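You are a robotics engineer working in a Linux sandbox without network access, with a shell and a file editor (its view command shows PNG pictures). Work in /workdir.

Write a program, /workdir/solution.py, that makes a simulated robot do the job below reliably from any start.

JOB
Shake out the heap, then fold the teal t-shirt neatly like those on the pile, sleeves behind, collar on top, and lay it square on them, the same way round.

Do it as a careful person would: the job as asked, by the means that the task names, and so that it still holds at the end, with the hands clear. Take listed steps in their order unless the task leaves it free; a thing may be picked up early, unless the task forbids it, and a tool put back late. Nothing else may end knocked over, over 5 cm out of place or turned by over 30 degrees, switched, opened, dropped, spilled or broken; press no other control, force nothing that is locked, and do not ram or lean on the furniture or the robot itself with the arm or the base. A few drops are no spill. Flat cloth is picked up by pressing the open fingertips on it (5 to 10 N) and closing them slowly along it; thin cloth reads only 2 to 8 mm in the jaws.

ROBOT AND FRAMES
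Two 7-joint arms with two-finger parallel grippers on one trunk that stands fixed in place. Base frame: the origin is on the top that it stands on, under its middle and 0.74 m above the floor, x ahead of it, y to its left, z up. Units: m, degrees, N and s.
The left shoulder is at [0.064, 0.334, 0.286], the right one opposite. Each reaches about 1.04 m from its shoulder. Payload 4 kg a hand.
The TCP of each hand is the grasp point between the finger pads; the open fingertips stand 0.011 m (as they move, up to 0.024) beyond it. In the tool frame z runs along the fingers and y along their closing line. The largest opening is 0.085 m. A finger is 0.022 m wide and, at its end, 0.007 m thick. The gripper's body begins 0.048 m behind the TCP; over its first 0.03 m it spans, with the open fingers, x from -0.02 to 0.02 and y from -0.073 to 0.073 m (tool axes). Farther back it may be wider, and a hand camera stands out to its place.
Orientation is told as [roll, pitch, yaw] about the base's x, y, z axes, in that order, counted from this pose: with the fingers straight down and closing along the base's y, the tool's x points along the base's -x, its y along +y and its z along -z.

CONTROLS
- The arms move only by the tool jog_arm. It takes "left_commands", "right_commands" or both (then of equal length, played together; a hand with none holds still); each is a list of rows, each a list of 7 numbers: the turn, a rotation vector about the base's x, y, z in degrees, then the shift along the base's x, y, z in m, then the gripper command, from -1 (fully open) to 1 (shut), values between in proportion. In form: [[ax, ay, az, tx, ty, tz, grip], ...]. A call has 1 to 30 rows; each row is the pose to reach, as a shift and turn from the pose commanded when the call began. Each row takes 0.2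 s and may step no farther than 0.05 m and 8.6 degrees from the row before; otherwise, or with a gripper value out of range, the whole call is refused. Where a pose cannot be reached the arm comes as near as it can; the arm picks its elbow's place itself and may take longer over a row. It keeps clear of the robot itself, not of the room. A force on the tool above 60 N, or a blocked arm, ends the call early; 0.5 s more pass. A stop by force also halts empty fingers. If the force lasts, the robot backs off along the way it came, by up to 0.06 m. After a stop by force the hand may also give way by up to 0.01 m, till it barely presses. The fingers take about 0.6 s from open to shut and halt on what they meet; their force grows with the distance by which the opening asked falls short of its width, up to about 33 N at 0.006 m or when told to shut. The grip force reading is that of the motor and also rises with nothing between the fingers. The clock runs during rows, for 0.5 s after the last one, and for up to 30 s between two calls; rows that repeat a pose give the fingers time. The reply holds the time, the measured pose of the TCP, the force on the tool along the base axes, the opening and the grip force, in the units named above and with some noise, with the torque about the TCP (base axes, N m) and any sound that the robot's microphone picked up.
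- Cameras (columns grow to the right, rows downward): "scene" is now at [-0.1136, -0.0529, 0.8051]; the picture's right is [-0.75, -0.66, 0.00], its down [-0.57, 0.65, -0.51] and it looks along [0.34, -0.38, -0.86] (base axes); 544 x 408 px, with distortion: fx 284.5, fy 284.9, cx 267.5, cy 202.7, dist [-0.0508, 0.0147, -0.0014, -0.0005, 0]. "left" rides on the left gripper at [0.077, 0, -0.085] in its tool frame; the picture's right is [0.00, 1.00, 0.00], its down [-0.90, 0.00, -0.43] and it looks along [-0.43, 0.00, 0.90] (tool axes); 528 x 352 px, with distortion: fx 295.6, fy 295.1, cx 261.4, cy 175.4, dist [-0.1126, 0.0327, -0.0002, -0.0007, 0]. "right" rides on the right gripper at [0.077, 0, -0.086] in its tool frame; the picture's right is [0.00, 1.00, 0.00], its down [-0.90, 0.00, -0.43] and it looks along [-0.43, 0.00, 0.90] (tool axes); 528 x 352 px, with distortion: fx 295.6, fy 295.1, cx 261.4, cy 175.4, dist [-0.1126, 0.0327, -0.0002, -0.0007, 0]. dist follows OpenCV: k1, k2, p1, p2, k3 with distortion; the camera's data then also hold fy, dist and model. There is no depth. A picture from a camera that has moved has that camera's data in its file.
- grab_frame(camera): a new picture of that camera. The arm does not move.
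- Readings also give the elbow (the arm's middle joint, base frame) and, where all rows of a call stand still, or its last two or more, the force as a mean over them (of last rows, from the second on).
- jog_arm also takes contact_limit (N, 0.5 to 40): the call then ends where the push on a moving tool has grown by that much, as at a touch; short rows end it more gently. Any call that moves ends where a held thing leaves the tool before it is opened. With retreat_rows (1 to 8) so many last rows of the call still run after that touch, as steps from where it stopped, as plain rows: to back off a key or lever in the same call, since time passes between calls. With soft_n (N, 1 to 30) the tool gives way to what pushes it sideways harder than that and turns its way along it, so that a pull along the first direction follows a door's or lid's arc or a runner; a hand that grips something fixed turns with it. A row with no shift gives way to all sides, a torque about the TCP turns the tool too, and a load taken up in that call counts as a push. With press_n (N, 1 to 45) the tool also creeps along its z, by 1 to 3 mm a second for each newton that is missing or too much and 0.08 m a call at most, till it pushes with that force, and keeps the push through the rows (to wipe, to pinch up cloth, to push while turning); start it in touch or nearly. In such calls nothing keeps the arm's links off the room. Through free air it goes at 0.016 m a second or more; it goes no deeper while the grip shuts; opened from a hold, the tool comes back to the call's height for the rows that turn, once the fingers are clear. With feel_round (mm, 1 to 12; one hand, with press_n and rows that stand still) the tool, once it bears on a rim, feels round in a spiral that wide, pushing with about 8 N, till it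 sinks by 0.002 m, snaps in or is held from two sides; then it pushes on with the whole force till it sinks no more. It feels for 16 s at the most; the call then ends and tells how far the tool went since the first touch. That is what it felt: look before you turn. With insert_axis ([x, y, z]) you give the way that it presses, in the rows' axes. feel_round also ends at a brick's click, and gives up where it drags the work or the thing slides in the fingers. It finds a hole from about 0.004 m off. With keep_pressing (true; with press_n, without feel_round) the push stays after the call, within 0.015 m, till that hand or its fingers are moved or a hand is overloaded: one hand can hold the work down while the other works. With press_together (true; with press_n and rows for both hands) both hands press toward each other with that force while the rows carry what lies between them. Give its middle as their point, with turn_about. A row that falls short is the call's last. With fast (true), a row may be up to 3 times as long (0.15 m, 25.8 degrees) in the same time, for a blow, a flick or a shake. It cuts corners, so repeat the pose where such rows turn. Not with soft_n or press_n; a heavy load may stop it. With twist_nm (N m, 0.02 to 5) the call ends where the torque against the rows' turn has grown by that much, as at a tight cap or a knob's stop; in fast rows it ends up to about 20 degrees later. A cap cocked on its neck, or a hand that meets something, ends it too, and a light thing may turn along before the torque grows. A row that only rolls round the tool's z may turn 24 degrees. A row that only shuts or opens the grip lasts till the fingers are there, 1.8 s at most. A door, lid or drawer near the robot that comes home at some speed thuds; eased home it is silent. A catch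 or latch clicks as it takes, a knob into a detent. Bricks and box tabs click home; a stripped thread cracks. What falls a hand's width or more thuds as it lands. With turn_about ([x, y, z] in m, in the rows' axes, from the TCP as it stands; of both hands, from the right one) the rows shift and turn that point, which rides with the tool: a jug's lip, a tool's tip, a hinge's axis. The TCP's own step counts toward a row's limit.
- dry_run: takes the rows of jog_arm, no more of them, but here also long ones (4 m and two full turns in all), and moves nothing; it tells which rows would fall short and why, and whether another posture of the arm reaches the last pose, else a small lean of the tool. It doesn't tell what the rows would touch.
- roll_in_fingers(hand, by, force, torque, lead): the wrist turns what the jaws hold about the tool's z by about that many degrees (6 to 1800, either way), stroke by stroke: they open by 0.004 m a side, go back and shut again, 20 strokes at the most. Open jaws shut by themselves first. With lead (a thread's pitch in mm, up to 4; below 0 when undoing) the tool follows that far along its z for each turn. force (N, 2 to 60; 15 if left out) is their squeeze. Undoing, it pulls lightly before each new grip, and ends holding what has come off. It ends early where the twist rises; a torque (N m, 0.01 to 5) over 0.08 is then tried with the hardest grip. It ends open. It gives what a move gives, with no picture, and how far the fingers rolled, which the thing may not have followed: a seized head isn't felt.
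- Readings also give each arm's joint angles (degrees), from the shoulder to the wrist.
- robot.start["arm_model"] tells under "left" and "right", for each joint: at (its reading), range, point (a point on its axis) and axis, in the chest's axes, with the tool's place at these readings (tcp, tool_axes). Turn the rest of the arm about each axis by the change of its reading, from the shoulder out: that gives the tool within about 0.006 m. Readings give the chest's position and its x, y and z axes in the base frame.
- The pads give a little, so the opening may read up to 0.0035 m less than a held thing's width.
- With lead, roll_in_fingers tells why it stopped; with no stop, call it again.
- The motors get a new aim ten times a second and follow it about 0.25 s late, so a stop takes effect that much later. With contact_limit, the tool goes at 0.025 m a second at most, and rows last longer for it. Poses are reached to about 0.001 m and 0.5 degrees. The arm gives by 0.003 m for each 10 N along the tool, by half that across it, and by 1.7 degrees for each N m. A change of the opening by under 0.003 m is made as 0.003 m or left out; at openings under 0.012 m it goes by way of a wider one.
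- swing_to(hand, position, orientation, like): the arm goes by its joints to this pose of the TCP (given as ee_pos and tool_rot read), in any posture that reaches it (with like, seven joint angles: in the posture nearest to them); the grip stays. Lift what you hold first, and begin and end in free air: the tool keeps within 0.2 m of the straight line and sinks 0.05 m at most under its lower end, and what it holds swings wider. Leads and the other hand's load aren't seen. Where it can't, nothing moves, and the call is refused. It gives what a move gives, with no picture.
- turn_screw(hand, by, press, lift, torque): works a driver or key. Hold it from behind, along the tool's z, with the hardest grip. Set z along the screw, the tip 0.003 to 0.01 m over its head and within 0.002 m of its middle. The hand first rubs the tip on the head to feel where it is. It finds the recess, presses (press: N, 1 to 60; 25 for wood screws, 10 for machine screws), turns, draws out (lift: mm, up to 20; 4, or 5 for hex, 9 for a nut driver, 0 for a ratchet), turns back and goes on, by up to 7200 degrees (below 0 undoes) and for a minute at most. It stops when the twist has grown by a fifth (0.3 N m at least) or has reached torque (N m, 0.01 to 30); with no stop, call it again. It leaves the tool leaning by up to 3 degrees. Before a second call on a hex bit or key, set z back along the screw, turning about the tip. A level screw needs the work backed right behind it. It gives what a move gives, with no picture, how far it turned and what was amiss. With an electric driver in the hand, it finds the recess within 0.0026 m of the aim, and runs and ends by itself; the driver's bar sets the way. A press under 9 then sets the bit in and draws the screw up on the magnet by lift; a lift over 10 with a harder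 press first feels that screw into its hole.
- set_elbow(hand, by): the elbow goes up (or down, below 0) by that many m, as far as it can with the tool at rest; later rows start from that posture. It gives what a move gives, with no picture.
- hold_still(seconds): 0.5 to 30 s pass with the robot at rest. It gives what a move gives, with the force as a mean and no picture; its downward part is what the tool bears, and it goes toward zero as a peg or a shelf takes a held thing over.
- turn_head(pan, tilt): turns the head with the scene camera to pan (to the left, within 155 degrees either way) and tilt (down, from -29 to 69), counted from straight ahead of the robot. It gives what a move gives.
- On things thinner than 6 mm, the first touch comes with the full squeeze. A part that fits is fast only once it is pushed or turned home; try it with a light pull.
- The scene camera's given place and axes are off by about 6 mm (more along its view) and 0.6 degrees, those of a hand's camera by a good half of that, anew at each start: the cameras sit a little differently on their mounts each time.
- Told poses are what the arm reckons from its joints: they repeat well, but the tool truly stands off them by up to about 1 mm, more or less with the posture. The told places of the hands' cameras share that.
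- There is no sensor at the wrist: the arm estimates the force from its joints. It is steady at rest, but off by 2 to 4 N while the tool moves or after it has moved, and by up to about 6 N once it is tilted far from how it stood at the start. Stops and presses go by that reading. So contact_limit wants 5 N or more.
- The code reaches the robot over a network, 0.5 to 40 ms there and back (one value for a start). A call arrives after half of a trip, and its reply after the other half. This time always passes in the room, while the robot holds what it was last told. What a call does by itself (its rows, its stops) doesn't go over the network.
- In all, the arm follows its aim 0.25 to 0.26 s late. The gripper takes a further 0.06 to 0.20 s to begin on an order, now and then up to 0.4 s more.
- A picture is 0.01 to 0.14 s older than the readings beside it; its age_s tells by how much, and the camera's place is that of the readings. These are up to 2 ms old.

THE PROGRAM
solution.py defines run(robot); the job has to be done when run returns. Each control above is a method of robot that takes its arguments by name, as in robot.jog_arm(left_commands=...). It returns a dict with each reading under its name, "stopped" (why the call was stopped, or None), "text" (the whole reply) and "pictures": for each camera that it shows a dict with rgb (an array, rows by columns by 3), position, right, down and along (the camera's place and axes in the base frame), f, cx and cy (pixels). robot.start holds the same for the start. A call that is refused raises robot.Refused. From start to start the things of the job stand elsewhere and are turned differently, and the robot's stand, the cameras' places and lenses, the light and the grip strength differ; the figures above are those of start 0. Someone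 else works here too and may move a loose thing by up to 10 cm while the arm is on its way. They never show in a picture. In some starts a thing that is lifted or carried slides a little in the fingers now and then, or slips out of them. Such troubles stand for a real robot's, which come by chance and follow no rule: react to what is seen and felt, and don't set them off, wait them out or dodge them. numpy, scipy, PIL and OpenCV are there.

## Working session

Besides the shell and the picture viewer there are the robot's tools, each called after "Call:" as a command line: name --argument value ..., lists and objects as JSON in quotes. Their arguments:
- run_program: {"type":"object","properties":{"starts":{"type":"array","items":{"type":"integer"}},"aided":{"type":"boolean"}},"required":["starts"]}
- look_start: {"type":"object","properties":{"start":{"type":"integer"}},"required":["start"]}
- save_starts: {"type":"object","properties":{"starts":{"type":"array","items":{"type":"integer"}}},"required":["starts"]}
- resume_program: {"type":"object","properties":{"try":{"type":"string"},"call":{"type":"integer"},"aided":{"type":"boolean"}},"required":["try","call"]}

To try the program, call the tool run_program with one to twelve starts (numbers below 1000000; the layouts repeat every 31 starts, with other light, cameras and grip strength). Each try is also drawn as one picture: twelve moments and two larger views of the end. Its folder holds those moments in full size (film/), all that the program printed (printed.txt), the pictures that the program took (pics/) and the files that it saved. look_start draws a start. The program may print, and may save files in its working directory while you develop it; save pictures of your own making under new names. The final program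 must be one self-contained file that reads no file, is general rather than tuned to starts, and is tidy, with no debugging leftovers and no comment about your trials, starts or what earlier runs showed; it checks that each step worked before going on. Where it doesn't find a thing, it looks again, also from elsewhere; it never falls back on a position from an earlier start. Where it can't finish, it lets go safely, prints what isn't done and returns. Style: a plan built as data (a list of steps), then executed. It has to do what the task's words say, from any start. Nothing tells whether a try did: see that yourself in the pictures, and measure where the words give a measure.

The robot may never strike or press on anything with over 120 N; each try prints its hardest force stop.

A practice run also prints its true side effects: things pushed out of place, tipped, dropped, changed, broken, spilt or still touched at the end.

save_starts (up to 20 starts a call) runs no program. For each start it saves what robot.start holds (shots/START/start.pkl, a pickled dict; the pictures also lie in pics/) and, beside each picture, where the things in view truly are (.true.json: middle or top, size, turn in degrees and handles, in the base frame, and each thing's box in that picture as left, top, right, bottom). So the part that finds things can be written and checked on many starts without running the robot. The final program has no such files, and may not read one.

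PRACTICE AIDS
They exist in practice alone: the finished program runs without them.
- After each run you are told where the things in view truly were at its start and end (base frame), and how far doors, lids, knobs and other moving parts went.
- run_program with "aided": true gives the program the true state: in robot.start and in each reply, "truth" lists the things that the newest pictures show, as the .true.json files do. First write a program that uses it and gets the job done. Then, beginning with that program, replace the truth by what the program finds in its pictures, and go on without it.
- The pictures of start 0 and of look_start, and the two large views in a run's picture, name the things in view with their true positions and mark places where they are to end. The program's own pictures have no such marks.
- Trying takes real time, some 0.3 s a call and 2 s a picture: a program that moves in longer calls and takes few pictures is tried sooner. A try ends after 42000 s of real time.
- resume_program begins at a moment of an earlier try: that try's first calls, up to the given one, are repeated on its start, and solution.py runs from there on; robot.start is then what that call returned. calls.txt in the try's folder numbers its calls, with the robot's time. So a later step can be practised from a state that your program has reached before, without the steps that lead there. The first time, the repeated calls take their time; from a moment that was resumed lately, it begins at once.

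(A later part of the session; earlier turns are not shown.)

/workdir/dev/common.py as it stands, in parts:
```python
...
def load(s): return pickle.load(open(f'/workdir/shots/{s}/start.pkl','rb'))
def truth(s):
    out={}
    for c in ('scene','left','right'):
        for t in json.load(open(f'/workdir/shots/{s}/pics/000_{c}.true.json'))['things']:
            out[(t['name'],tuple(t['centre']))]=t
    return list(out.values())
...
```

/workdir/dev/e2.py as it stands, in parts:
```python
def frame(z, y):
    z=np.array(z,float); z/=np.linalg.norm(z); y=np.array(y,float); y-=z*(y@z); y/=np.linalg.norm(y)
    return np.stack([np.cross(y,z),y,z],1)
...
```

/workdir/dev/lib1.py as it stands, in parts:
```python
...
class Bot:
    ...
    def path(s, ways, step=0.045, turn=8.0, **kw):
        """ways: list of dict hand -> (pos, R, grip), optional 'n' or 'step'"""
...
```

View /workdir/pics/v.png

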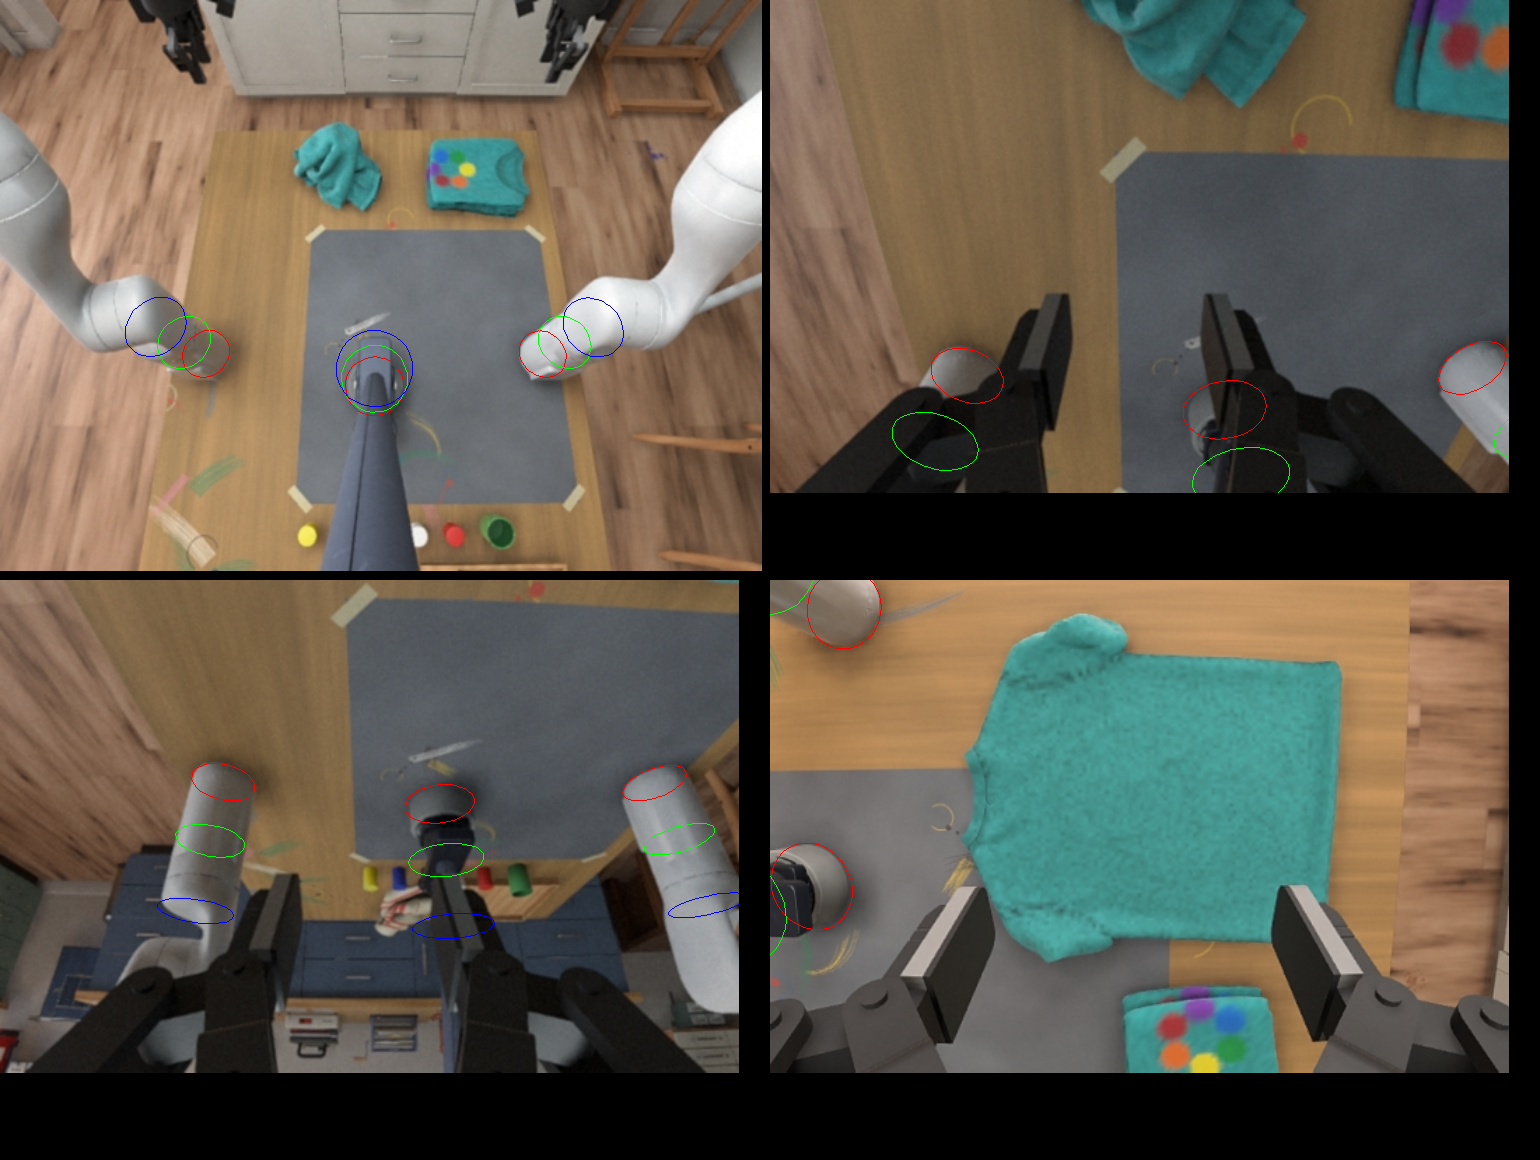

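```bash
mkdir -p /workdir/src; cd /workdir/src
cat > a_head.py <<'E'
"""Shake out a t-shirt, fold it like those on the pile and lay it on them.

Lengths are in metres and angles in degrees, in the robot's base frame.
"""
import itertools
from dataclasses import dataclass, field, replace

import cv2
import numpy as np
from scipy import ndimage
from scipy.spatial.transform import Rotation

HANDS = ('left', 'right')
UP = np.array([0.0, 0.0, 1.0])


class Trouble(Exception):
    """A step didn't work; `then` names the step to go on with."""

    def __init__(self, why, then=None):
        super().__init__(why)
        self.then = then


# ---------------------------------------------------------------- geometry

def norm(v):
    return np.linalg.norm(v, axis=-1)


def unit(v):
    return v / np.maximum(norm(v), 1e-9)[..., None]


def heading(angle):
    return np.stack([np.cos(np.radians(angle)), np.sin(np.radians(angle))], -1)


def bearing(v):
    return np.degrees(np.arctan2(v[..., 1], v[..., 0]))


def wrap(angle):
    return (angle + 180) % 360 - 180


def lifted(xy, z):
    """Points of the table plane, given a height."""
    xy = np.asarray(xy, float)
    return np.concatenate([xy, np.broadcast_to(z, xy.shape[:-1])[..., None]], -1)


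@dataclass
class Frame:
    """Axes on the table: s runs along the angle, t to the left of it."""
    origin: np.ndarray
    angle: float

    def at(self, s, t=0.0):
        s, t = np.asarray(s)[..., None], np.asarray(t)[..., None]
        return self.origin + s * heading(self.angle) + t * heading(self.angle + 90)

    def of(self, xy):
        d = xy - self.origin
        return (d * heading(self.angle)).sum(-1), (d * heading(self.angle + 90)).sum(-1)


@dataclass
class Box(Frame):
    """A rectangle about its origin, with the height of its top."""
    length: float
    width: float
    top: float = 0.0

    def outside(self, xy):
        """How far points lie outside the edges; below 0 inside."""
        s, t = self.of(xy)
        return np.maximum(np.abs(s) - self.length / 2, np.abs(t) - self.width / 2)

E
cat > b_arm.py <<'E'

# ---------------------------------------------------------------- arm model
# A pose is [x, y, z, yaw, lean x, lean y]: the TCP, the side that the hand camera
# is on (the fingers close across it) and the angle by which the wrist leans over.

SHOULDER = {'left': np.array([0.06, 0.33, 0.286]), 'right': np.array([0.06, -0.33, 0.286])}
UPPER_ARM, FOREARM, HAND_LENGTH = 0.421, 0.314, 0.3095
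HAND_CAMERA = np.array([0.077, 0.0, -0.085])
HAND_BALLS = np.array([                     # x, y, z in the tool frame, and radius
    [0, 0.018, 0, 0.014], [0, -0.018, 0, 0.014], [0, 0.036, -0.058, 0.026],
    [0, -0.036, -0.058, 0.026], [0.083, 0, -0.097, 0.032], [0, 0, -0.11, 0.045],
    [0, 0, -0.175, 0.047], [0, 0, -0.24, 0.047], [0, 0, -0.31, 0.052]])
ALONG_FOREARM, ALONG_UPPER_ARM = np.arange(1, 5)[:, None] / 4, np.arange(1, 6)[:, None] / 5
ARM_RADII = np.r_[HAND_BALLS[:, 3], np.full(9, 0.053)]
POSTS = np.array([[0, 0, 0.057], [0.06, 0.33, 0.048], [0.06, -0.33, 0.048]])    # x, y, radius
BODY_BALLS = np.array(
    [[0, 0, z, 0.058] for z in (0.02, 0.07, 0.12)]
    + [[-0.27 * (z - 0.14), 0, z, 0.04] for z in np.arange(0.19, 0.85, 0.08)]
    + [[x, y, z, r] for x, y, r in POSTS[1:] for z in (0.03, 0.09, 0.15, 0.21)])

LEANS = {
    'fixed': np.zeros((1, 2)),
    'pinch': np.arange(-30, 31, 6)[:, None] * np.array([1.0, 0.0]),     # both tips stay level
    'free': np.vstack([np.zeros((1, 2))] + [
        size * heading(np.arange(count) * 360 / count)
        for size, count in ((11, 8), (22, 8), (35, 12), (50, 12))])}
TOO_HARD = 20.0


@dataclass
class Key:
    """A waypoint of one hand. The planner may add to its lean as `freedom` allows."""
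    point: np.ndarray
    yaw: float
    gap: float = 0.0
    lean: np.ndarray = field(default_factory=lambda: np.zeros(2))
    freedom: str = 'free'
    step: float = 0.045


def tool_axes(pose):
    """The tool's axes, as the columns of a matrix."""
    c, s = np.moveaxis(heading(pose[..., 3]), -1, 0)
    o = np.zeros_like(c)
    upright = np.stack([c, s, o, s, -c, o, o, o, o - 1], -1).reshape(c.shape + (3, 3))
    tilt = np.radians(np.stack([-pose[..., 5], pose[..., 4], o], -1)).reshape(-1, 3)
    return Rotation.from_rotvec(tilt).as_matrix().reshape(upright.shape) @ upright


def ramp(value, easy, limit):
    """A cost that starts at `easy`, is 1 at `limit` and rises steeply beyond it."""
    v = np.maximum((value - easy) / (limit - easy), 0)
    return np.minimum(v, 1) ** 2 + 3 * TOO_HARD * np.maximum(v - 1, 0)


def gap_between(balls, radii, others, other_radii):
    """The least distance between two sets of balls."""
    square = ((balls ** 2).sum(-1)[..., None] + (others ** 2).sum(-1)[..., None, :]
              - 2 * balls @ np.swapaxes(others, -1, -2))
    return (np.sqrt(np.maximum(square, 0)) - radii[:, None] - other_radii).min((-1, -2))


class Arm:
    """One arm, elbow up, at an array of poses."""

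    def __init__(self, hand, pose):
        axes, shoulder = tool_axes(pose), SHOULDER[hand]
        wrist = pose[..., :3] - HAND_LENGTH * axes[..., 2]
        self.span = norm(wrist - shoulder)
        self.radius = norm((wrist - shoulder)[..., :2])
        out = unit(wrist - shoulder)
        d = np.clip(self.span, 0.12, UPPER_ARM + FOREARM - 1e-3)[..., None]
        foot = (UPPER_ARM ** 2 - FOREARM ** 2 + d * d) / (2 * d)
        rise = np.sqrt(np.maximum(UPPER_ARM ** 2 - foot ** 2, 0))
        self.elbow = shoulder + foot * out + rise * unit(UP - out * out[..., 2:])
        along = (unit(wrist - self.elbow) * axes[..., 2]).sum(-1)
        self.bend = np.degrees(np.arccos(np.clip(along, -1, 1)))
        side = np.cross(UP, out)
        self.twist = np.degrees(np.arctan2((side * axes[..., 0]).sum(-1),
                                           -(side * axes[..., 1]).sum(-1)))
        wrist, elbow = wrist[..., None, :], self.elbow[..., None, :]
        self.balls = np.concatenate([
            pose[..., None, :3] + HAND_BALLS[:, :3] @ np.swapaxes(axes, -1, -2),
            wrist + ALONG_FOREARM * (elbow - wrist),
            elbow + ALONG_UPPER_ARM * (shoulder - elbow)], -2)

    def strain(self, pile=None):
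        """The cost of nearing a joint's end, the robot's body, the table or the pile."""
        body = gap_between(self.balls[..., :-1, :], ARM_RADII[:-1],
                           BODY_BALLS[:, :3], BODY_BALLS[:, 3])
        low, radii = self.balls[..., 2:6, :], ARM_RADII[2:6]
        ground = low[..., 2] - radii
        if pile is not None:
            ground = np.minimum(ground, np.maximum(ground - pile.top,
                                                   pile.outside(low[..., :2]) - radii))
        return (ramp(self.span, 0.30, 0.262) + ramp(self.span, 0.66, 0.715)
                + ramp(self.bend, 100, 113) + ramp(np.abs(self.twist), 115, 152)
                + ramp(self.radius, 0.2, 0.12) + ramp(body, 0.04, 0.012)
                + ramp(ground.min(-1), 0.025, 0.006))

    def crowding(self, balls):
        """The cost of nearing the other arm."""
        return ramp(gap_between(self.balls, ARM_RADII, balls, ARM_RADII), 0.06, 0.018)


class Choices:
    """The poses that one hand may take at each of its keys."""

    def __init__(self, hand, keys, turn, pile):
        count = len(LEANS['free'])
        self.poses = np.zeros((len(keys), count, 6))
        extra = np.zeros((len(keys), count))
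        for poses, sizes, key in zip(self.poses, extra, keys):
            leans = np.resize(LEANS[key.freedom], (count, 2))
            poses[:, :4] = *key.point, key.yaw + turn
            poses[:, 4:] = Frame(key.lean, key.yaw).at(*leans.T)
            sizes[:] = norm(leans) / (18 if key.freedom == 'pinch' else 45)
        self.arm = Arm(hand, self.poses)
        self.cost = self.arm.strain(pile) + extra ** 2 + ramp(norm(self.poses[..., 4:]), 55, 72)
        before, after = self.poses[:-1, :, None], self.poses[1:, None, :]
        room = 12 + 150 * norm(after[..., :3] - before[..., :3])
        wanted = np.diff([key.lean for key in keys], axis=0)[:, None, None]
        jump = np.abs(self.arm.twist[1:, None, :] - self.arm.twist[:-1, :, None]) > 180
        self.change = ((norm(after[..., 4:] - before[..., 4:] - wanted) / room) ** 2
                       + 5 * TOO_HARD * jump)

    def best(self, other=None):
        """The cheapest chain of poses: its cost, the poses and the arm's balls."""
        cost = self.cost if other is None else self.cost + self.arm.crowding(other[:, None])
        total, back = cost[0], []
        for change, here in zip(self.change, cost[1:]):
            back.append((total[:, None] + change).argmin(0))
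            total = (total[:, None] + change).min(0) + here
        chain = [total.argmin()]
        for step in reversed(back):
            chain.insert(0, step[chain[0]])
        index = np.arange(len(chain)), chain
        return total.min(), self.poses[index], self.arm.balls[index]


@dataclass
class Route:
    """Keys of one or both hands, played together, and the poses chosen for them."""
    keys: dict
    poses: dict
    cost: float


def solve(keys, pile=None, turns=(0, 180)):
    """Choose each hand's camera side and leans so that the arms stay at ease and apart."""
    options = []
    for hand in keys:
        choices = [Choices(hand, keys[hand], turn, pile) for turn in turns]
        options.append([(choice, choice.best()) for choice in choices])
    best = Route(keys, {}, np.inf)
    for pick in sorted(itertools.product(*options), key=lambda p: sum(a[0] for _, a in p)):
        chains = [alone for _, alone in pick]
        cost = sum(chain[0] for chain in chains)
        if cost >= best.cost:
            break
        if len(pick) == 2:
            for i in (0, 1, 0):
                chains[i] = pick[i][0].best(chains[1 - i][2])
            cost = chains[0][0] + pick[1][0].best(chains[0][2])[0]
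        if cost < best.cost:
            best = Route(keys, {hand: chain[1] for hand, chain in zip(keys, chains)}, cost)
    return best


def solve_either(tracks, pile=None):
    """Solve one or two tracks of keys, giving each to the hand that suits it best."""
    return min((solve(dict(zip(hands, tracks)), pile)
                for hands in itertools.permutations(HANDS, len(tracks))), key=lambda r: r.cost)


def sweep(hand, start, goal, share, arch):
    """Poses on a way round the shoulder, on which the wrist doesn't wind past its end."""
    centre, share = SHOULDER[hand][:2], share[:, None]
    ends = np.array([[bearing(p[:2] - centre), norm(p[:2] - centre), *p[2:]] for p in (start, goal)])
    ends[1, 3] += wrap(Arm(hand, goal).twist) - wrap(ends[1, 3] - ends[1, 0]) and 0
    way = ends[0] + share * (ends[1] - ends[0])
    way[:, 2] += arch * np.sin(np.pi * share[:, 0])
    way[:, :2] = centre + way[:, 1:2] * heading(way[:, 0])
    return way


def wound(hand, pose, twist=None):
    """The pose with its yaw counted so that it tells how far the wrist is wound."""
    arm = Arm(hand, pose)
    model = arm.twist if twist is None else twist + wrap(arm.twist - twist)
    near = bearing(pose[:2] - SHOULDER[hand][:2]) + model
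    return np.r_[pose[:3], near + wrap(pose[3] - near), pose[4:]]

E
python3 - <<'E'
import re
s=open('b_arm.py').read()
s=s.replace("    ends[1, 3] += wrap(Arm(hand, goal).twist) - wrap(ends[1, 3] - ends[1, 0]) and 0\n","")
open('b_arm.py','w').write(s)
E
cat > e_routes.py <<'E'

# ---------------------------------------------------------------- routes
# A flat shirt's frame has its origin at the neck, with s running to the hem.

SHIRT_LENGTH, BODY_HALF, SLEEVE_HALF = 0.43, 0.16, 0.195
HEM_HOLD, SLEEVE_HOLD = 0.305, 0.40         # between the hands, with the cloth taut
PINCH_GAP, RELEASE_GAP = 0.045, 0.035
TIP_HEIGHT = 0.03                           # of the TCP, with the fingertips just clear


def ground(pile, xy, margin=0.0):
    return pile.top if pile.outside(xy) < margin else 0.0


def pinch_keys(xy, yaw, height=0.0, hover=0.10):
    return [Key(lifted(xy, height + z), yaw, PINCH_GAP, freedom='pinch') for z in (hover, TIP_HEIGHT)]


def release_keys(last, away):
    opened = replace(last, gap=RELEASE_GAP)
    return [opened, replace(opened, point=last.point + lifted(away, 0.0)),
            replace(opened, point=last.point + lifted(away, 0.09))]


def hold_keys(holds, gap=0.0, step=0.045):
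    """Keys for both hands from rows of middle x, y, z, the way faced and the hands' distance."""
    keys = {hand: [] for hand in HANDS}
    for *middle, facing, distance in holds:
        for hand, side in zip(HANDS, (0.5, -0.5)):
            point = middle + lifted(side * distance * heading(facing + 90), 0.0)
            keys[hand].append(Key(point, facing + 90, gap, step=step))
    return keys


def blend(start, goal):
    """Holds that lead from one to another in short strides, turning the short way."""
    change = np.array(goal, float) - start
    change[3] = wrap(change[3])
    count = int(max(norm(change[:3]) / 0.15, abs(change[3]) / 40)) + 1
    return [start + change * (i + 1) / count for i in range(count)]


def joined(*parts):
    return {hand: [key for part in parts for key in part[hand]] for hand in parts[0]}


def lift_keys(grips, hang, hover):
    """Pinch two points (the left hand's first) and raise the shirt by them to a hold."""
    line = grips[0] - grips[1]
    raised = np.array([*np.mean(grips, 0), 0.15, bearing(line) - 90, norm(line)])
    pinches = {hand: pinch_keys(xy, bearing(line), hover=hover) for hand, xy in zip(HANDS, grips)}
    return joined(pinches, hold_keys([raised] + blend(raised, hang)))


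@dataclass
class Lay:
    """Laying a hanging shirt down along a frame, from where its low end first touches."""
    frame: Frame
    forward: bool       # whether the hands move the way that they face
    drop: float         # how far the shirt hangs down
    run: float          # how far the hands travel
    width: float

    def hang(self):
        facing = self.frame.angle + (0 if self.forward else 180)
        return np.array([*self.frame.at(0.0), self.drop + 0.035, facing, self.width])

    def keys(self, pile, facing):
        facing += wrap(self.hang()[3] - facing)
        rows = []
        for share in (0, 0.25, 0.5, 0.77, 1):
            height = (self.drop + 0.01) * (1 - share) + 0.035 * share ** 3
            rows.append([*self.frame.at(share * self.run), height, facing, self.width])
        keys = hold_keys(rows, step=0.04)
        for track in keys.values():
            for key in track:
                key.point[2] = max(key.point[2], ground(pile, key.point[:2], 0.03) + 0.035)
            track += release_keys(track[-1], np.zeros(2))
        return keys


def spread_keys(grips, lay, pile, hover):
    up = lift_keys(grips, lay.hang(), hover)
    return joined(up, lay.keys(pile, up['left'][-1].yaw - 90))


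def fold_keys(start, goal, yaw, heights, rise, lean):
    """Pinch an edge, carry it over in an arch and let it go with the wrist leaning ahead."""
    keys = pinch_keys(start, yaw, heights[0])
    ahead = unit(goal - start)
    for share, up in ((0.08, 0.45), (0.3, 0.88), (0.55, 1.0), (0.82, 0.62), (1, 0)):
        z = TIP_HEIGHT + heights[0] + share * (heights[1] - heights[0]) + up * rise
        keys.append(Key(lifted(start + share * (goal - start), z), yaw, lean=share * lean * ahead))
    return keys + release_keys(keys[-1], 0.03 * ahead)


def carry_keys(grip, angle, pile, length):
    """Lift the folded shirt by its fold and draw it over the pile, collar end first."""
    keys = pinch_keys(grip, angle + 90)
    top = length + pile.top + 0.06
    raised = np.array([*(grip + 0.6 * length * heading(angle)), top, angle, 0.0])
    beyond = np.array([*pile.at(pile.length / 2 + 0.02), top, pile.angle, 0.0])
    rows = [np.array([*(grip + 0.1 * length * heading(angle)), 0.45 * top, angle, 0.0]), raised]
    rows += blend(raised, beyond)
    end = 0.015 - pile.length / 2
    for s, z in ((pile.length / 2, length), (0.0, 0.65 * length), (end + 0.03, 0.08), (end, 0.04)):
        rows.append([*pile.at(s), pile.top + z, rows[-1][3], 0.0])
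    keys += hold_keys(rows)['left']
    return keys + release_keys(keys[-1], np.zeros(2))

E
cat > t_plan.py <<'E'
import sys,time,pickle; sys.path.insert(0,'../dev')
from common import truth
exec(open('a_head.py').read()+open('b_arm.py').read()+open('e_routes.py').read())
T=pickle.load(open('../dev/tables.pkl','rb'))
def world(s):
    tr=truth(s); p=[t for t in tr if 'folded' in t['name'] and t['centre'][2]>0.02][0]; sh=[t for t in tr if t['name']=='teal t-shirt'][0]
    th,lo,hi=T[s]; f=Frame(np.zeros(2),np.degrees(th))
    return Box(np.array(p['centre'][:2]),p['yaw']+90,0.229,0.189,0.042),sh,Box(f.at(*((lo+hi)/2)),f.angle,*(hi-lo))
def show(r):
    return '%5.1f'%r.cost+' '+' '.join('%s:%2.0f/%2.0f'%(h[0],norm(p[1,4:]),norm(p[:,4:]).max()) for h,p in r.poses.items())
if __name__=='__main__':
  for s in (1,2,3,4,6,11,16,18,21,26):
    pile,sh,table=world(s); oc=np.array(sh['own_corners'])[:,:2]
    t=time.time()
    g=np.array([oc[3],oc[2]]); line=g[0]-g[1]
    r=solve(lift_keys(g,[0.36,0.08,0.38,bearing(line)-90,0.34],0.16),pile)
    print(s,'tips',g.round(2).tolist(),round(bearing(line)),show(r))
    for back in (0.0,0.04):
        f=Frame(pile.at(pile.length/2-0.43-back),pile.angle)
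        lay=Lay(f,True,0.43,0.43,HEM_HOLD)
        a=solve(lay.keys(pile,0),pile)
        sides=[solve_either([fold_keys(f.at(0.1,k*0.175),f.at(0.1,k*0.01),f.angle,(0,0.006),0.06,30),fold_keys(f.at(0.41,k*0.13),f.at(0.41,k*0.04),f.angle+90,(0,0.048),0.06,30)],pile) for k in (1,-1)]
        half=solve_either([fold_keys(f.at(0.035,k*0.075),f.at(0.41,k*0.075),f.angle+90,(0,0.055),0.12,40) for k in (1,-1)],pile)
        print('    neck',f.origin.round(2),'lay',show(a),'| far',show(sides[0]),'| near',show(sides[1]),'| half',show(half),'| edge %.3f'%table.outside(f.at(0.12,0.195)),'post %.3f'%min(norm(f.at(0.03,-0.11)),norm(f.at(0.065,-0.18))))
    print('   %.2f s'%(time.time()-t))
E
python3 t_plan.py
```

```text
1 tips [[0.19, 0.23], [0.16, 0.02]] 83  42.7 l:24/24 r: 6/11
    neck [0.14 0.12] lay   0.4 l: 0/ 0 r: 0/11 | far   0.7 l: 0/30 r: 0/30 | near   1.5 l:12/30 r: 0/30 | half  15.8 l:18/31 r: 0/41 | edge -0.043 post 0.075
    neck [0.12 0.15] lay   0.5 l: 0/ 0 r: 0/11 | far   1.5 l: 6/32 r: 0/25 | near  91.4 l:18/32 r: 6/30 | half  27.3 r:18/41 l: 0/10 | edge -0.041 post 0.035
   0.38 s
2 tips [[0.18, 0.15], [0.2, -0.05]] 97   3.7 l:12/12 r: 6/11
    neck [0.17 0.08] lay   0.8 l: 0/11 r: 0/11 | far   0.2 l: 0/30 r: 0/30 | near   0.1 l: 0/30 r: 0/30 | half  14.9 l:12/25 r: 6/41 | edge 0.003 post 0.110
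    neck [0.14 0.11] lay   0.5 l: 0/ 0 r: 0/11 | far   0.7 l: 0/30 r: 0/25 | near   1.5 l:12/30 r: 6/30 | half  16.6 l:18/31 r: 0/41 | edge 0.006 post 0.077
   0.40 s
3 tips [[0.19, 0.24], [0.15, 0.04]] 77  94.7 l:30/30 r: 6/ 6
    neck [0.06 0.13] lay  36.8 l: 0/11 r:22/50 | far   2.6 l:12/24 r: 0/30 | near  28.6 l:18/32 r: 0/30 | half 227.2 r:30/62 l: 6/24 | edge -0.019 post 0.031
    neck [0.03 0.15] lay  63.0 l: 0/11 r:22/22 | far   7.8 l:18/24 r: 0/25 | near 397.1 l:18/65 r: 6/30 | half 218.0 r:24/51 l: 0/17 | edge -0.025 post 0.041
   0.41 s
4 tips [[0.25, 0.17], [0.23, -0.03]] 84   1.8 l: 6/ 6 r: 6/ 6
    neck [0.15 0.06] lay   0.3 l: 0/ 0 r: 0/ 0 | far   0.1 l: 0/30 r: 0/30 | near   0.1 l: 0/30 r: 0/30 | half  15.2 l:12/25 r: 6/33 | edge -0.003 post 0.115
    neck [0.12 0.09] lay   0.3 l: 0/ 0 r: 0/ 0 | far   0.1 l: 0/30 r: 0/30 | near   0.1 l: 0/30 r: 0/30 | half  61.3 l:30/37 r:18/41 | edge -0.008 post 0.078
   0.38 s
6 tips [[0.16, 0.24], [0.14, 0.04]] 83  84.0 l:30/35 r:18/24
    neck [0.18 0.16] lay   0.0 l: 0/ 0 r: 0/ 0 | far   0.1 l: 0/30 r: 0/30 | near   0.5 l: 0/30 r: 0/30 | half  12.2 l:18/31 r: 6/41 | edge 0.002 post 0.093
    neck [0.15 0.18] lay   0.0 l: 0/ 0 r: 0/ 0 | far   0.3 l: 0/30 r: 0/30 | near  10.9 l:24/32 r: 0/30 | half  12.0 l:30/31 r: 6/41 | edge 0.003 post 0.065
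   0.37 s
11 tips [[0.23, 0.22], [0.15, 0.04]] 66  42.1 l:30/30 r: 0/ 0
    neck [0.1  0.08] lay   3.9 l: 0/ 0 r:22/50 | far   1.2 l: 0/30 r: 0/25 | near   1.9 l: 0/30 r:12/30 | half 139.7 l:30/37 r:18/41 | edge -0.034 post 0.047
    neck [0.07 0.11] lay  57.8 l: 0/ 0 r:22/50 | far   4.1 l: 6/21 r: 0/24 | near  46.4 l:18/32 r:12/30 | half 317.3 r:18/65 l: 0/24 | edge -0.034 post 0.016
   0.37 s
16 tips [[0.16, 0.2], [0.1, 0.0]] 72 111.6 l:24/24 r:12/12
    neck [0.18 0.15] lay   0.5 l: 0/ 0 r: 0/11 | far   0.6 l: 0/30 r: 0/30 | near   2.5 l:12/30 r: 0/30 | half  12.6 l:18/25 r: 6/41 | edge 0.026 post 0.077
    neck [0.15 0.18] lay   0.4 l: 0/ 0 r: 0/11 | far   1.0 l: 0/30 r: 0/25 | near 104.3 l:24/52 r: 6/30 | half  11.2 l:24/31 r: 6/41 | edge 0.032 post 0.055
   0.38 s
18 tips [[0.15, 0.24], [0.14, 0.03]] 89  58.5 l:30/30 r:18/24
    neck [0.17 0.13] lay   0.2 l: 0/ 0 r: 0/ 0 | far   0.1 l: 0/30 r: 0/30 | near   0.4 l: 0/30 r: 0/30 | half  12.8 l:18/25 r: 6/41 | edge 0.029 post 0.091
    neck [0.14 0.16] lay   0.4 l: 0/ 0 r: 0/11 | far   0.4 l: 0/30 r: 0/30 | near   9.3 l:18/32 r: 0/30 | half  13.9 l:30/37 r: 0/41 | edge 0.030 post 0.056
   0.35 s
21 tips [[0.15, 0.19], [0.17, -0.01]] 94   8.7 l:24/24 r:12/12
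    neck [0.14 0.06] lay   0.0 l: 0/ 0 r: 0/ 0 | far   0.1 l: 0/30 r: 0/30 | near   0.1 l: 0/30 r: 0/30 | half  30.8 l:30/37 r: 6/41 | edge -0.017 post 0.111
    neck [0.1  0.08] lay   0.4 l: 0/ 0 r: 0/11 | far   0.4 l: 0/30 r: 0/30 | near   0.6 l: 0/32 r: 0/30 | half 210.8 l:30/37 r:24/41 | edge -0.025 post 0.071
   0.38 s
26 tips [[0.2, 0.2], [0.08, 0.04]] 54  51.0 l:30/30 r:18/18
    neck [0.1  0.09] lay   0.9 l: 0/ 0 r:11/11 | far   0.5 l: 0/30 r: 0/30 | near   0.7 l: 0/25 r: 0/30 | half 198.1 r:24/70 l: 6/23 | edge -0.030 post 0.058
    neck [0.07 0.11] lay  41.1 l: 0/ 0 r:22/50 | far   2.8 l:12/24 r: 0/25 | near   5.1 l:12/32 r: 6/30 | half 290.9 r:24/65 l: 6/24 | edge -0.035 post 0.023
   0.36 s
```

```bash
cd /workdir/src; cat >> t_plan.py <<'E'
def explain(r,pile):
    A={h:Arm(h,p) for h,p in r.poses.items()}
    for h,p in r.poses.items():
        a=A[h]; o=[b for k,b in A.items() if k!=h]
        body=gap_between(a.balls[...,:-1,:],ARM_RADII[:-1],BODY_BALLS[:,:3],BODY_BALLS[:,3])
        for i in range(len(p)):
            print('  ',h[0],p[i,:3].round(2),p[i,3:].round(),'span %.2f bend %3.0f tw %4.0f rad %.2f body %.3f strain %.1f'%(a.span[i],a.bend[i],a.twist[i],a.radius[i],body[i],a.strain(pile)[i]),'gap %.3f'%gap_between(a.balls,ARM_RADII,o[0].balls,ARM_RADII)[i] if o else '')
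E
cat > /tmp/x.py <<'E'
import sys; sys.path.insert(0,'.')
from t_plan import *
pile,sh,table=world(2)
f=Frame(pile.at(pile.length/2-0.43),pile.angle)
explain(solve_either([fold_keys(f.at(0.035,k*0.075),f.at(0.41,k*0.075),f.angle+90,(0,0.055),0.12,40) for k in (1,-1)],pile),pile)
for s in (1,16):
    pile,sh,table=world(s); oc=np.array(sh['own_corners'])[:,:2]
    g=np.array([oc[3],oc[2]]); line=g[0]-g[1]
    explain(solve(lift_keys(g,[0.36,0.08,0.38,bearing(line)-90,0.34],0.16),pile),pile)
E
python3 /tmp/x.py
```

```text
   l [0.25 0.11 0.1 ] [42.  9.  8.] span 0.32 bend  32 tw   79 rad 0.30 body 0.057 strain 0.0 gap 0.023
   l [0.25 0.11 0.03] [42.  9.  8.] span 0.30 bend  19 tw   79 rad 0.30 body 0.053 strain 0.0 gap 0.023
   l [0.27 0.09 0.09] [42. 18. 12.] span 0.37 bend  42 tw   70 rad 0.36 body 0.054 strain 0.0 gap 0.052
   l [0.33 0.03 0.15] [42. 24.  6.] span 0.50 bend  69 tw   74 rad 0.48 body 0.052 strain 0.0 gap 0.046
   l [ 0.39 -0.04  0.18] [42. 16.  6.] span 0.57 bend  72 tw   81 rad 0.54 body 0.051 strain 0.0 gap 0.034
   l [ 0.46 -0.12  0.15] [42. 15. 10.] span 0.64 bend  75 tw   81 rad 0.62 body 0.044 strain 0.0 gap 0.053
   l [ 0.5  -0.17  0.08] [42. 16. 19.] span 0.67 bend  71 tw   79 rad 0.66 body 0.037 strain 0.0 gap 0.062
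   l [ 0.5  -0.17  0.08] [42. 16. 19.] span 0.67 bend  71 tw   79 rad 0.66 body 0.037 strain 0.0 gap 0.062
   l [ 0.52 -0.19  0.08] [42. 16. 19.] span 0.70 bend  77 tw   79 rad 0.69 body 0.033 strain 0.5 gap 0.062
   l [ 0.52 -0.19  0.18] [42. 16. 19.] span 0.71 bend  88 tw   79 rad 0.69 body 0.035 strain 0.9 gap 0.062
   r [0.14 0.01 0.1 ] [42. -4. -4.] span 0.34 bend  27 tw  -38 rad 0.32 body 0.036 strain 0.0 gap 0.023
   r [0.14 0.01 0.03] [42. -4. -4.] span 0.33 bend  13 tw  -38 rad 0.32 body 0.028 strain 0.2 gap 0.023
   r [ 0.16 -0.01  0.09] [ 42.  -6. -10.] span 0.29 bend  13 tw  -34 rad 0.27 body 0.047 strain 0.0 gap 0.052
   r [ 0.21 -0.08  0.15] [42. -3. -8.] span 0.30 bend  30 tw  -15 rad 0.25 body 0.059 strain 0.0 gap 0.046
   r [ 0.28 -0.15  0.18] [ 42.   4. -16.] span 0.32 bend  43 tw   18 rad 0.26 body 0.059 strain 0.0 gap 0.034
   r [ 0.34 -0.22  0.15] [ 42.  14. -32.] span 0.38 bend  59 tw   55 rad 0.36 body 0.055 strain 0.0 gap 0.053
   r [ 0.39 -0.27  0.08] [ 42.  19. -37.] span 0.44 bend  64 tw   67 rad 0.44 body 0.048 strain 0.0 gap 0.062
   r [ 0.39 -0.27  0.08] [ 42.  19. -37.] span 0.44 bend  64 tw   67 rad 0.44 body 0.048 strain 0.0 gap 0.062
   r [ 0.41 -0.29  0.08] [ 42.  19. -37.] span 0.47 bend  67 tw   68 rad 0.46 body 0.047 strain 0.0 gap 0.062
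   r [ 0.41 -0.29  0.18] [ 42.  19. -37.] span 0.48 bend  78 tw   68 rad 0.46 body 0.052 strain 0.0 gap 0.062
   l [0.19 0.23 0.16] [ 83.  -2. -12.] span 0.27 bend  48 tw  138 rad 0.21 body 0.059 strain 0.9 gap 0.033
   l [0.19 0.23 0.03] [ 83.  -3. -24.] span 0.26 bend  25 tw  149 rad 0.25 body 0.051 strain 10.9 gap 0.004
   l [0.19 0.23 0.15] [83.  7. -9.] span 0.28 bend  48 tw  125 rad 0.22 body 0.059 strain 0.4 gap 0.052
   l [0.28 0.24 0.26] [83.  0.  0.] span 0.38 bend  65 tw  105 rad 0.24 body 0.059 strain 0.0 gap 0.113
   l [0.38 0.25 0.38] [83.  0.  0.] span 0.52 bend  87 tw   97 rad 0.33 body 0.059 strain 0.0 gap 0.180
   r [0.16 0.02 0.16] [83. -1. -6.] span 0.38 bend  39 tw   10 rad 0.33 body 0.058 strain 0.0 gap 0.033
   r [0.16 0.02 0.03] [83. -1. -6.] span 0.34 bend  13 tw   10 rad 0.33 body 0.044 strain 0.0 gap 0.004
   r [0.16 0.02 0.15] [ 83.  -1. -11.] span 0.35 bend  29 tw   10 rad 0.31 body 0.058 strain 0.0 gap 0.052
   r [ 0.25 -0.03  0.26] [83.  0.  0.] span 0.46 bend  66 tw   25 rad 0.35 body 0.059 strain 0.0 gap 0.113
   r [ 0.34 -0.09  0.38] [83.  0.  0.] span 0.55 bend  87 tw   42 rad 0.37 body 0.059 strain 0.0 gap 0.180
   l [0.16 0.2  0.16] [ 72.  -4. -11.] span 0.27 bend  48 tw  139 rad 0.21 body 0.059 strain 0.9 gap 0.033
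   l [0.16 0.2  0.03] [ 72.  -8. -23.] span 0.26 bend  26 tw  150 rad 0.26 body 0.051 strain 3.7 gap 0.009
   l [0.16 0.2  0.15] [ 72.   5. -10.] span 0.28 bend  48 tw  127 rad 0.23 body 0.059 strain 0.3 gap 0.045
   l [0.25 0.21 0.23] [72.  0.  0.] span 0.33 bend  58 tw  104 rad 0.22 body 0.059 strain 0.0 gap 0.091
   l [0.33 0.23 0.3 ] [72.  0.  0.] span 0.44 bend  73 tw   92 rad 0.29 body 0.059 strain 0.0 gap 0.136
   l [0.41 0.24 0.38] [72.  0.  0.] span 0.54 bend  87 tw   86 rad 0.36 body 0.059 strain 0.0 gap 0.180
   r [0.1  0.   0.16] [72. -2. -6.] span 0.35 bend  37 tw  -13 rad 0.30 body 0.016 strain 0.8 gap 0.033
   r [0.1  0.   0.03] [ 72.  -4. -11.] span 0.28 bend   4 tw  -14 rad 0.27 body -0.021 strain 71.3 gap 0.009
   r [0.1  0.   0.15] [ 72.   5. -10.] span 0.33 bend  31 tw   -6 rad 0.29 body 0.017 strain 0.7 gap 0.045
   r [ 0.17 -0.03  0.23] [72.  0.  0.] span 0.41 bend  58 tw    1 rad 0.32 body 0.059 strain 0.0 gap 0.091
   r [ 0.24 -0.05  0.3 ] [72.  0.  0.] span 0.46 bend  73 tw   14 rad 0.33 body 0.059 strain 0.0 gap 0.136
   r [ 0.31 -0.08  0.38] [72.  0.  0.] span 0.53 bend  87 tw   26 rad 0.35 body 0.059 strain 0.0 gap 0.180
```

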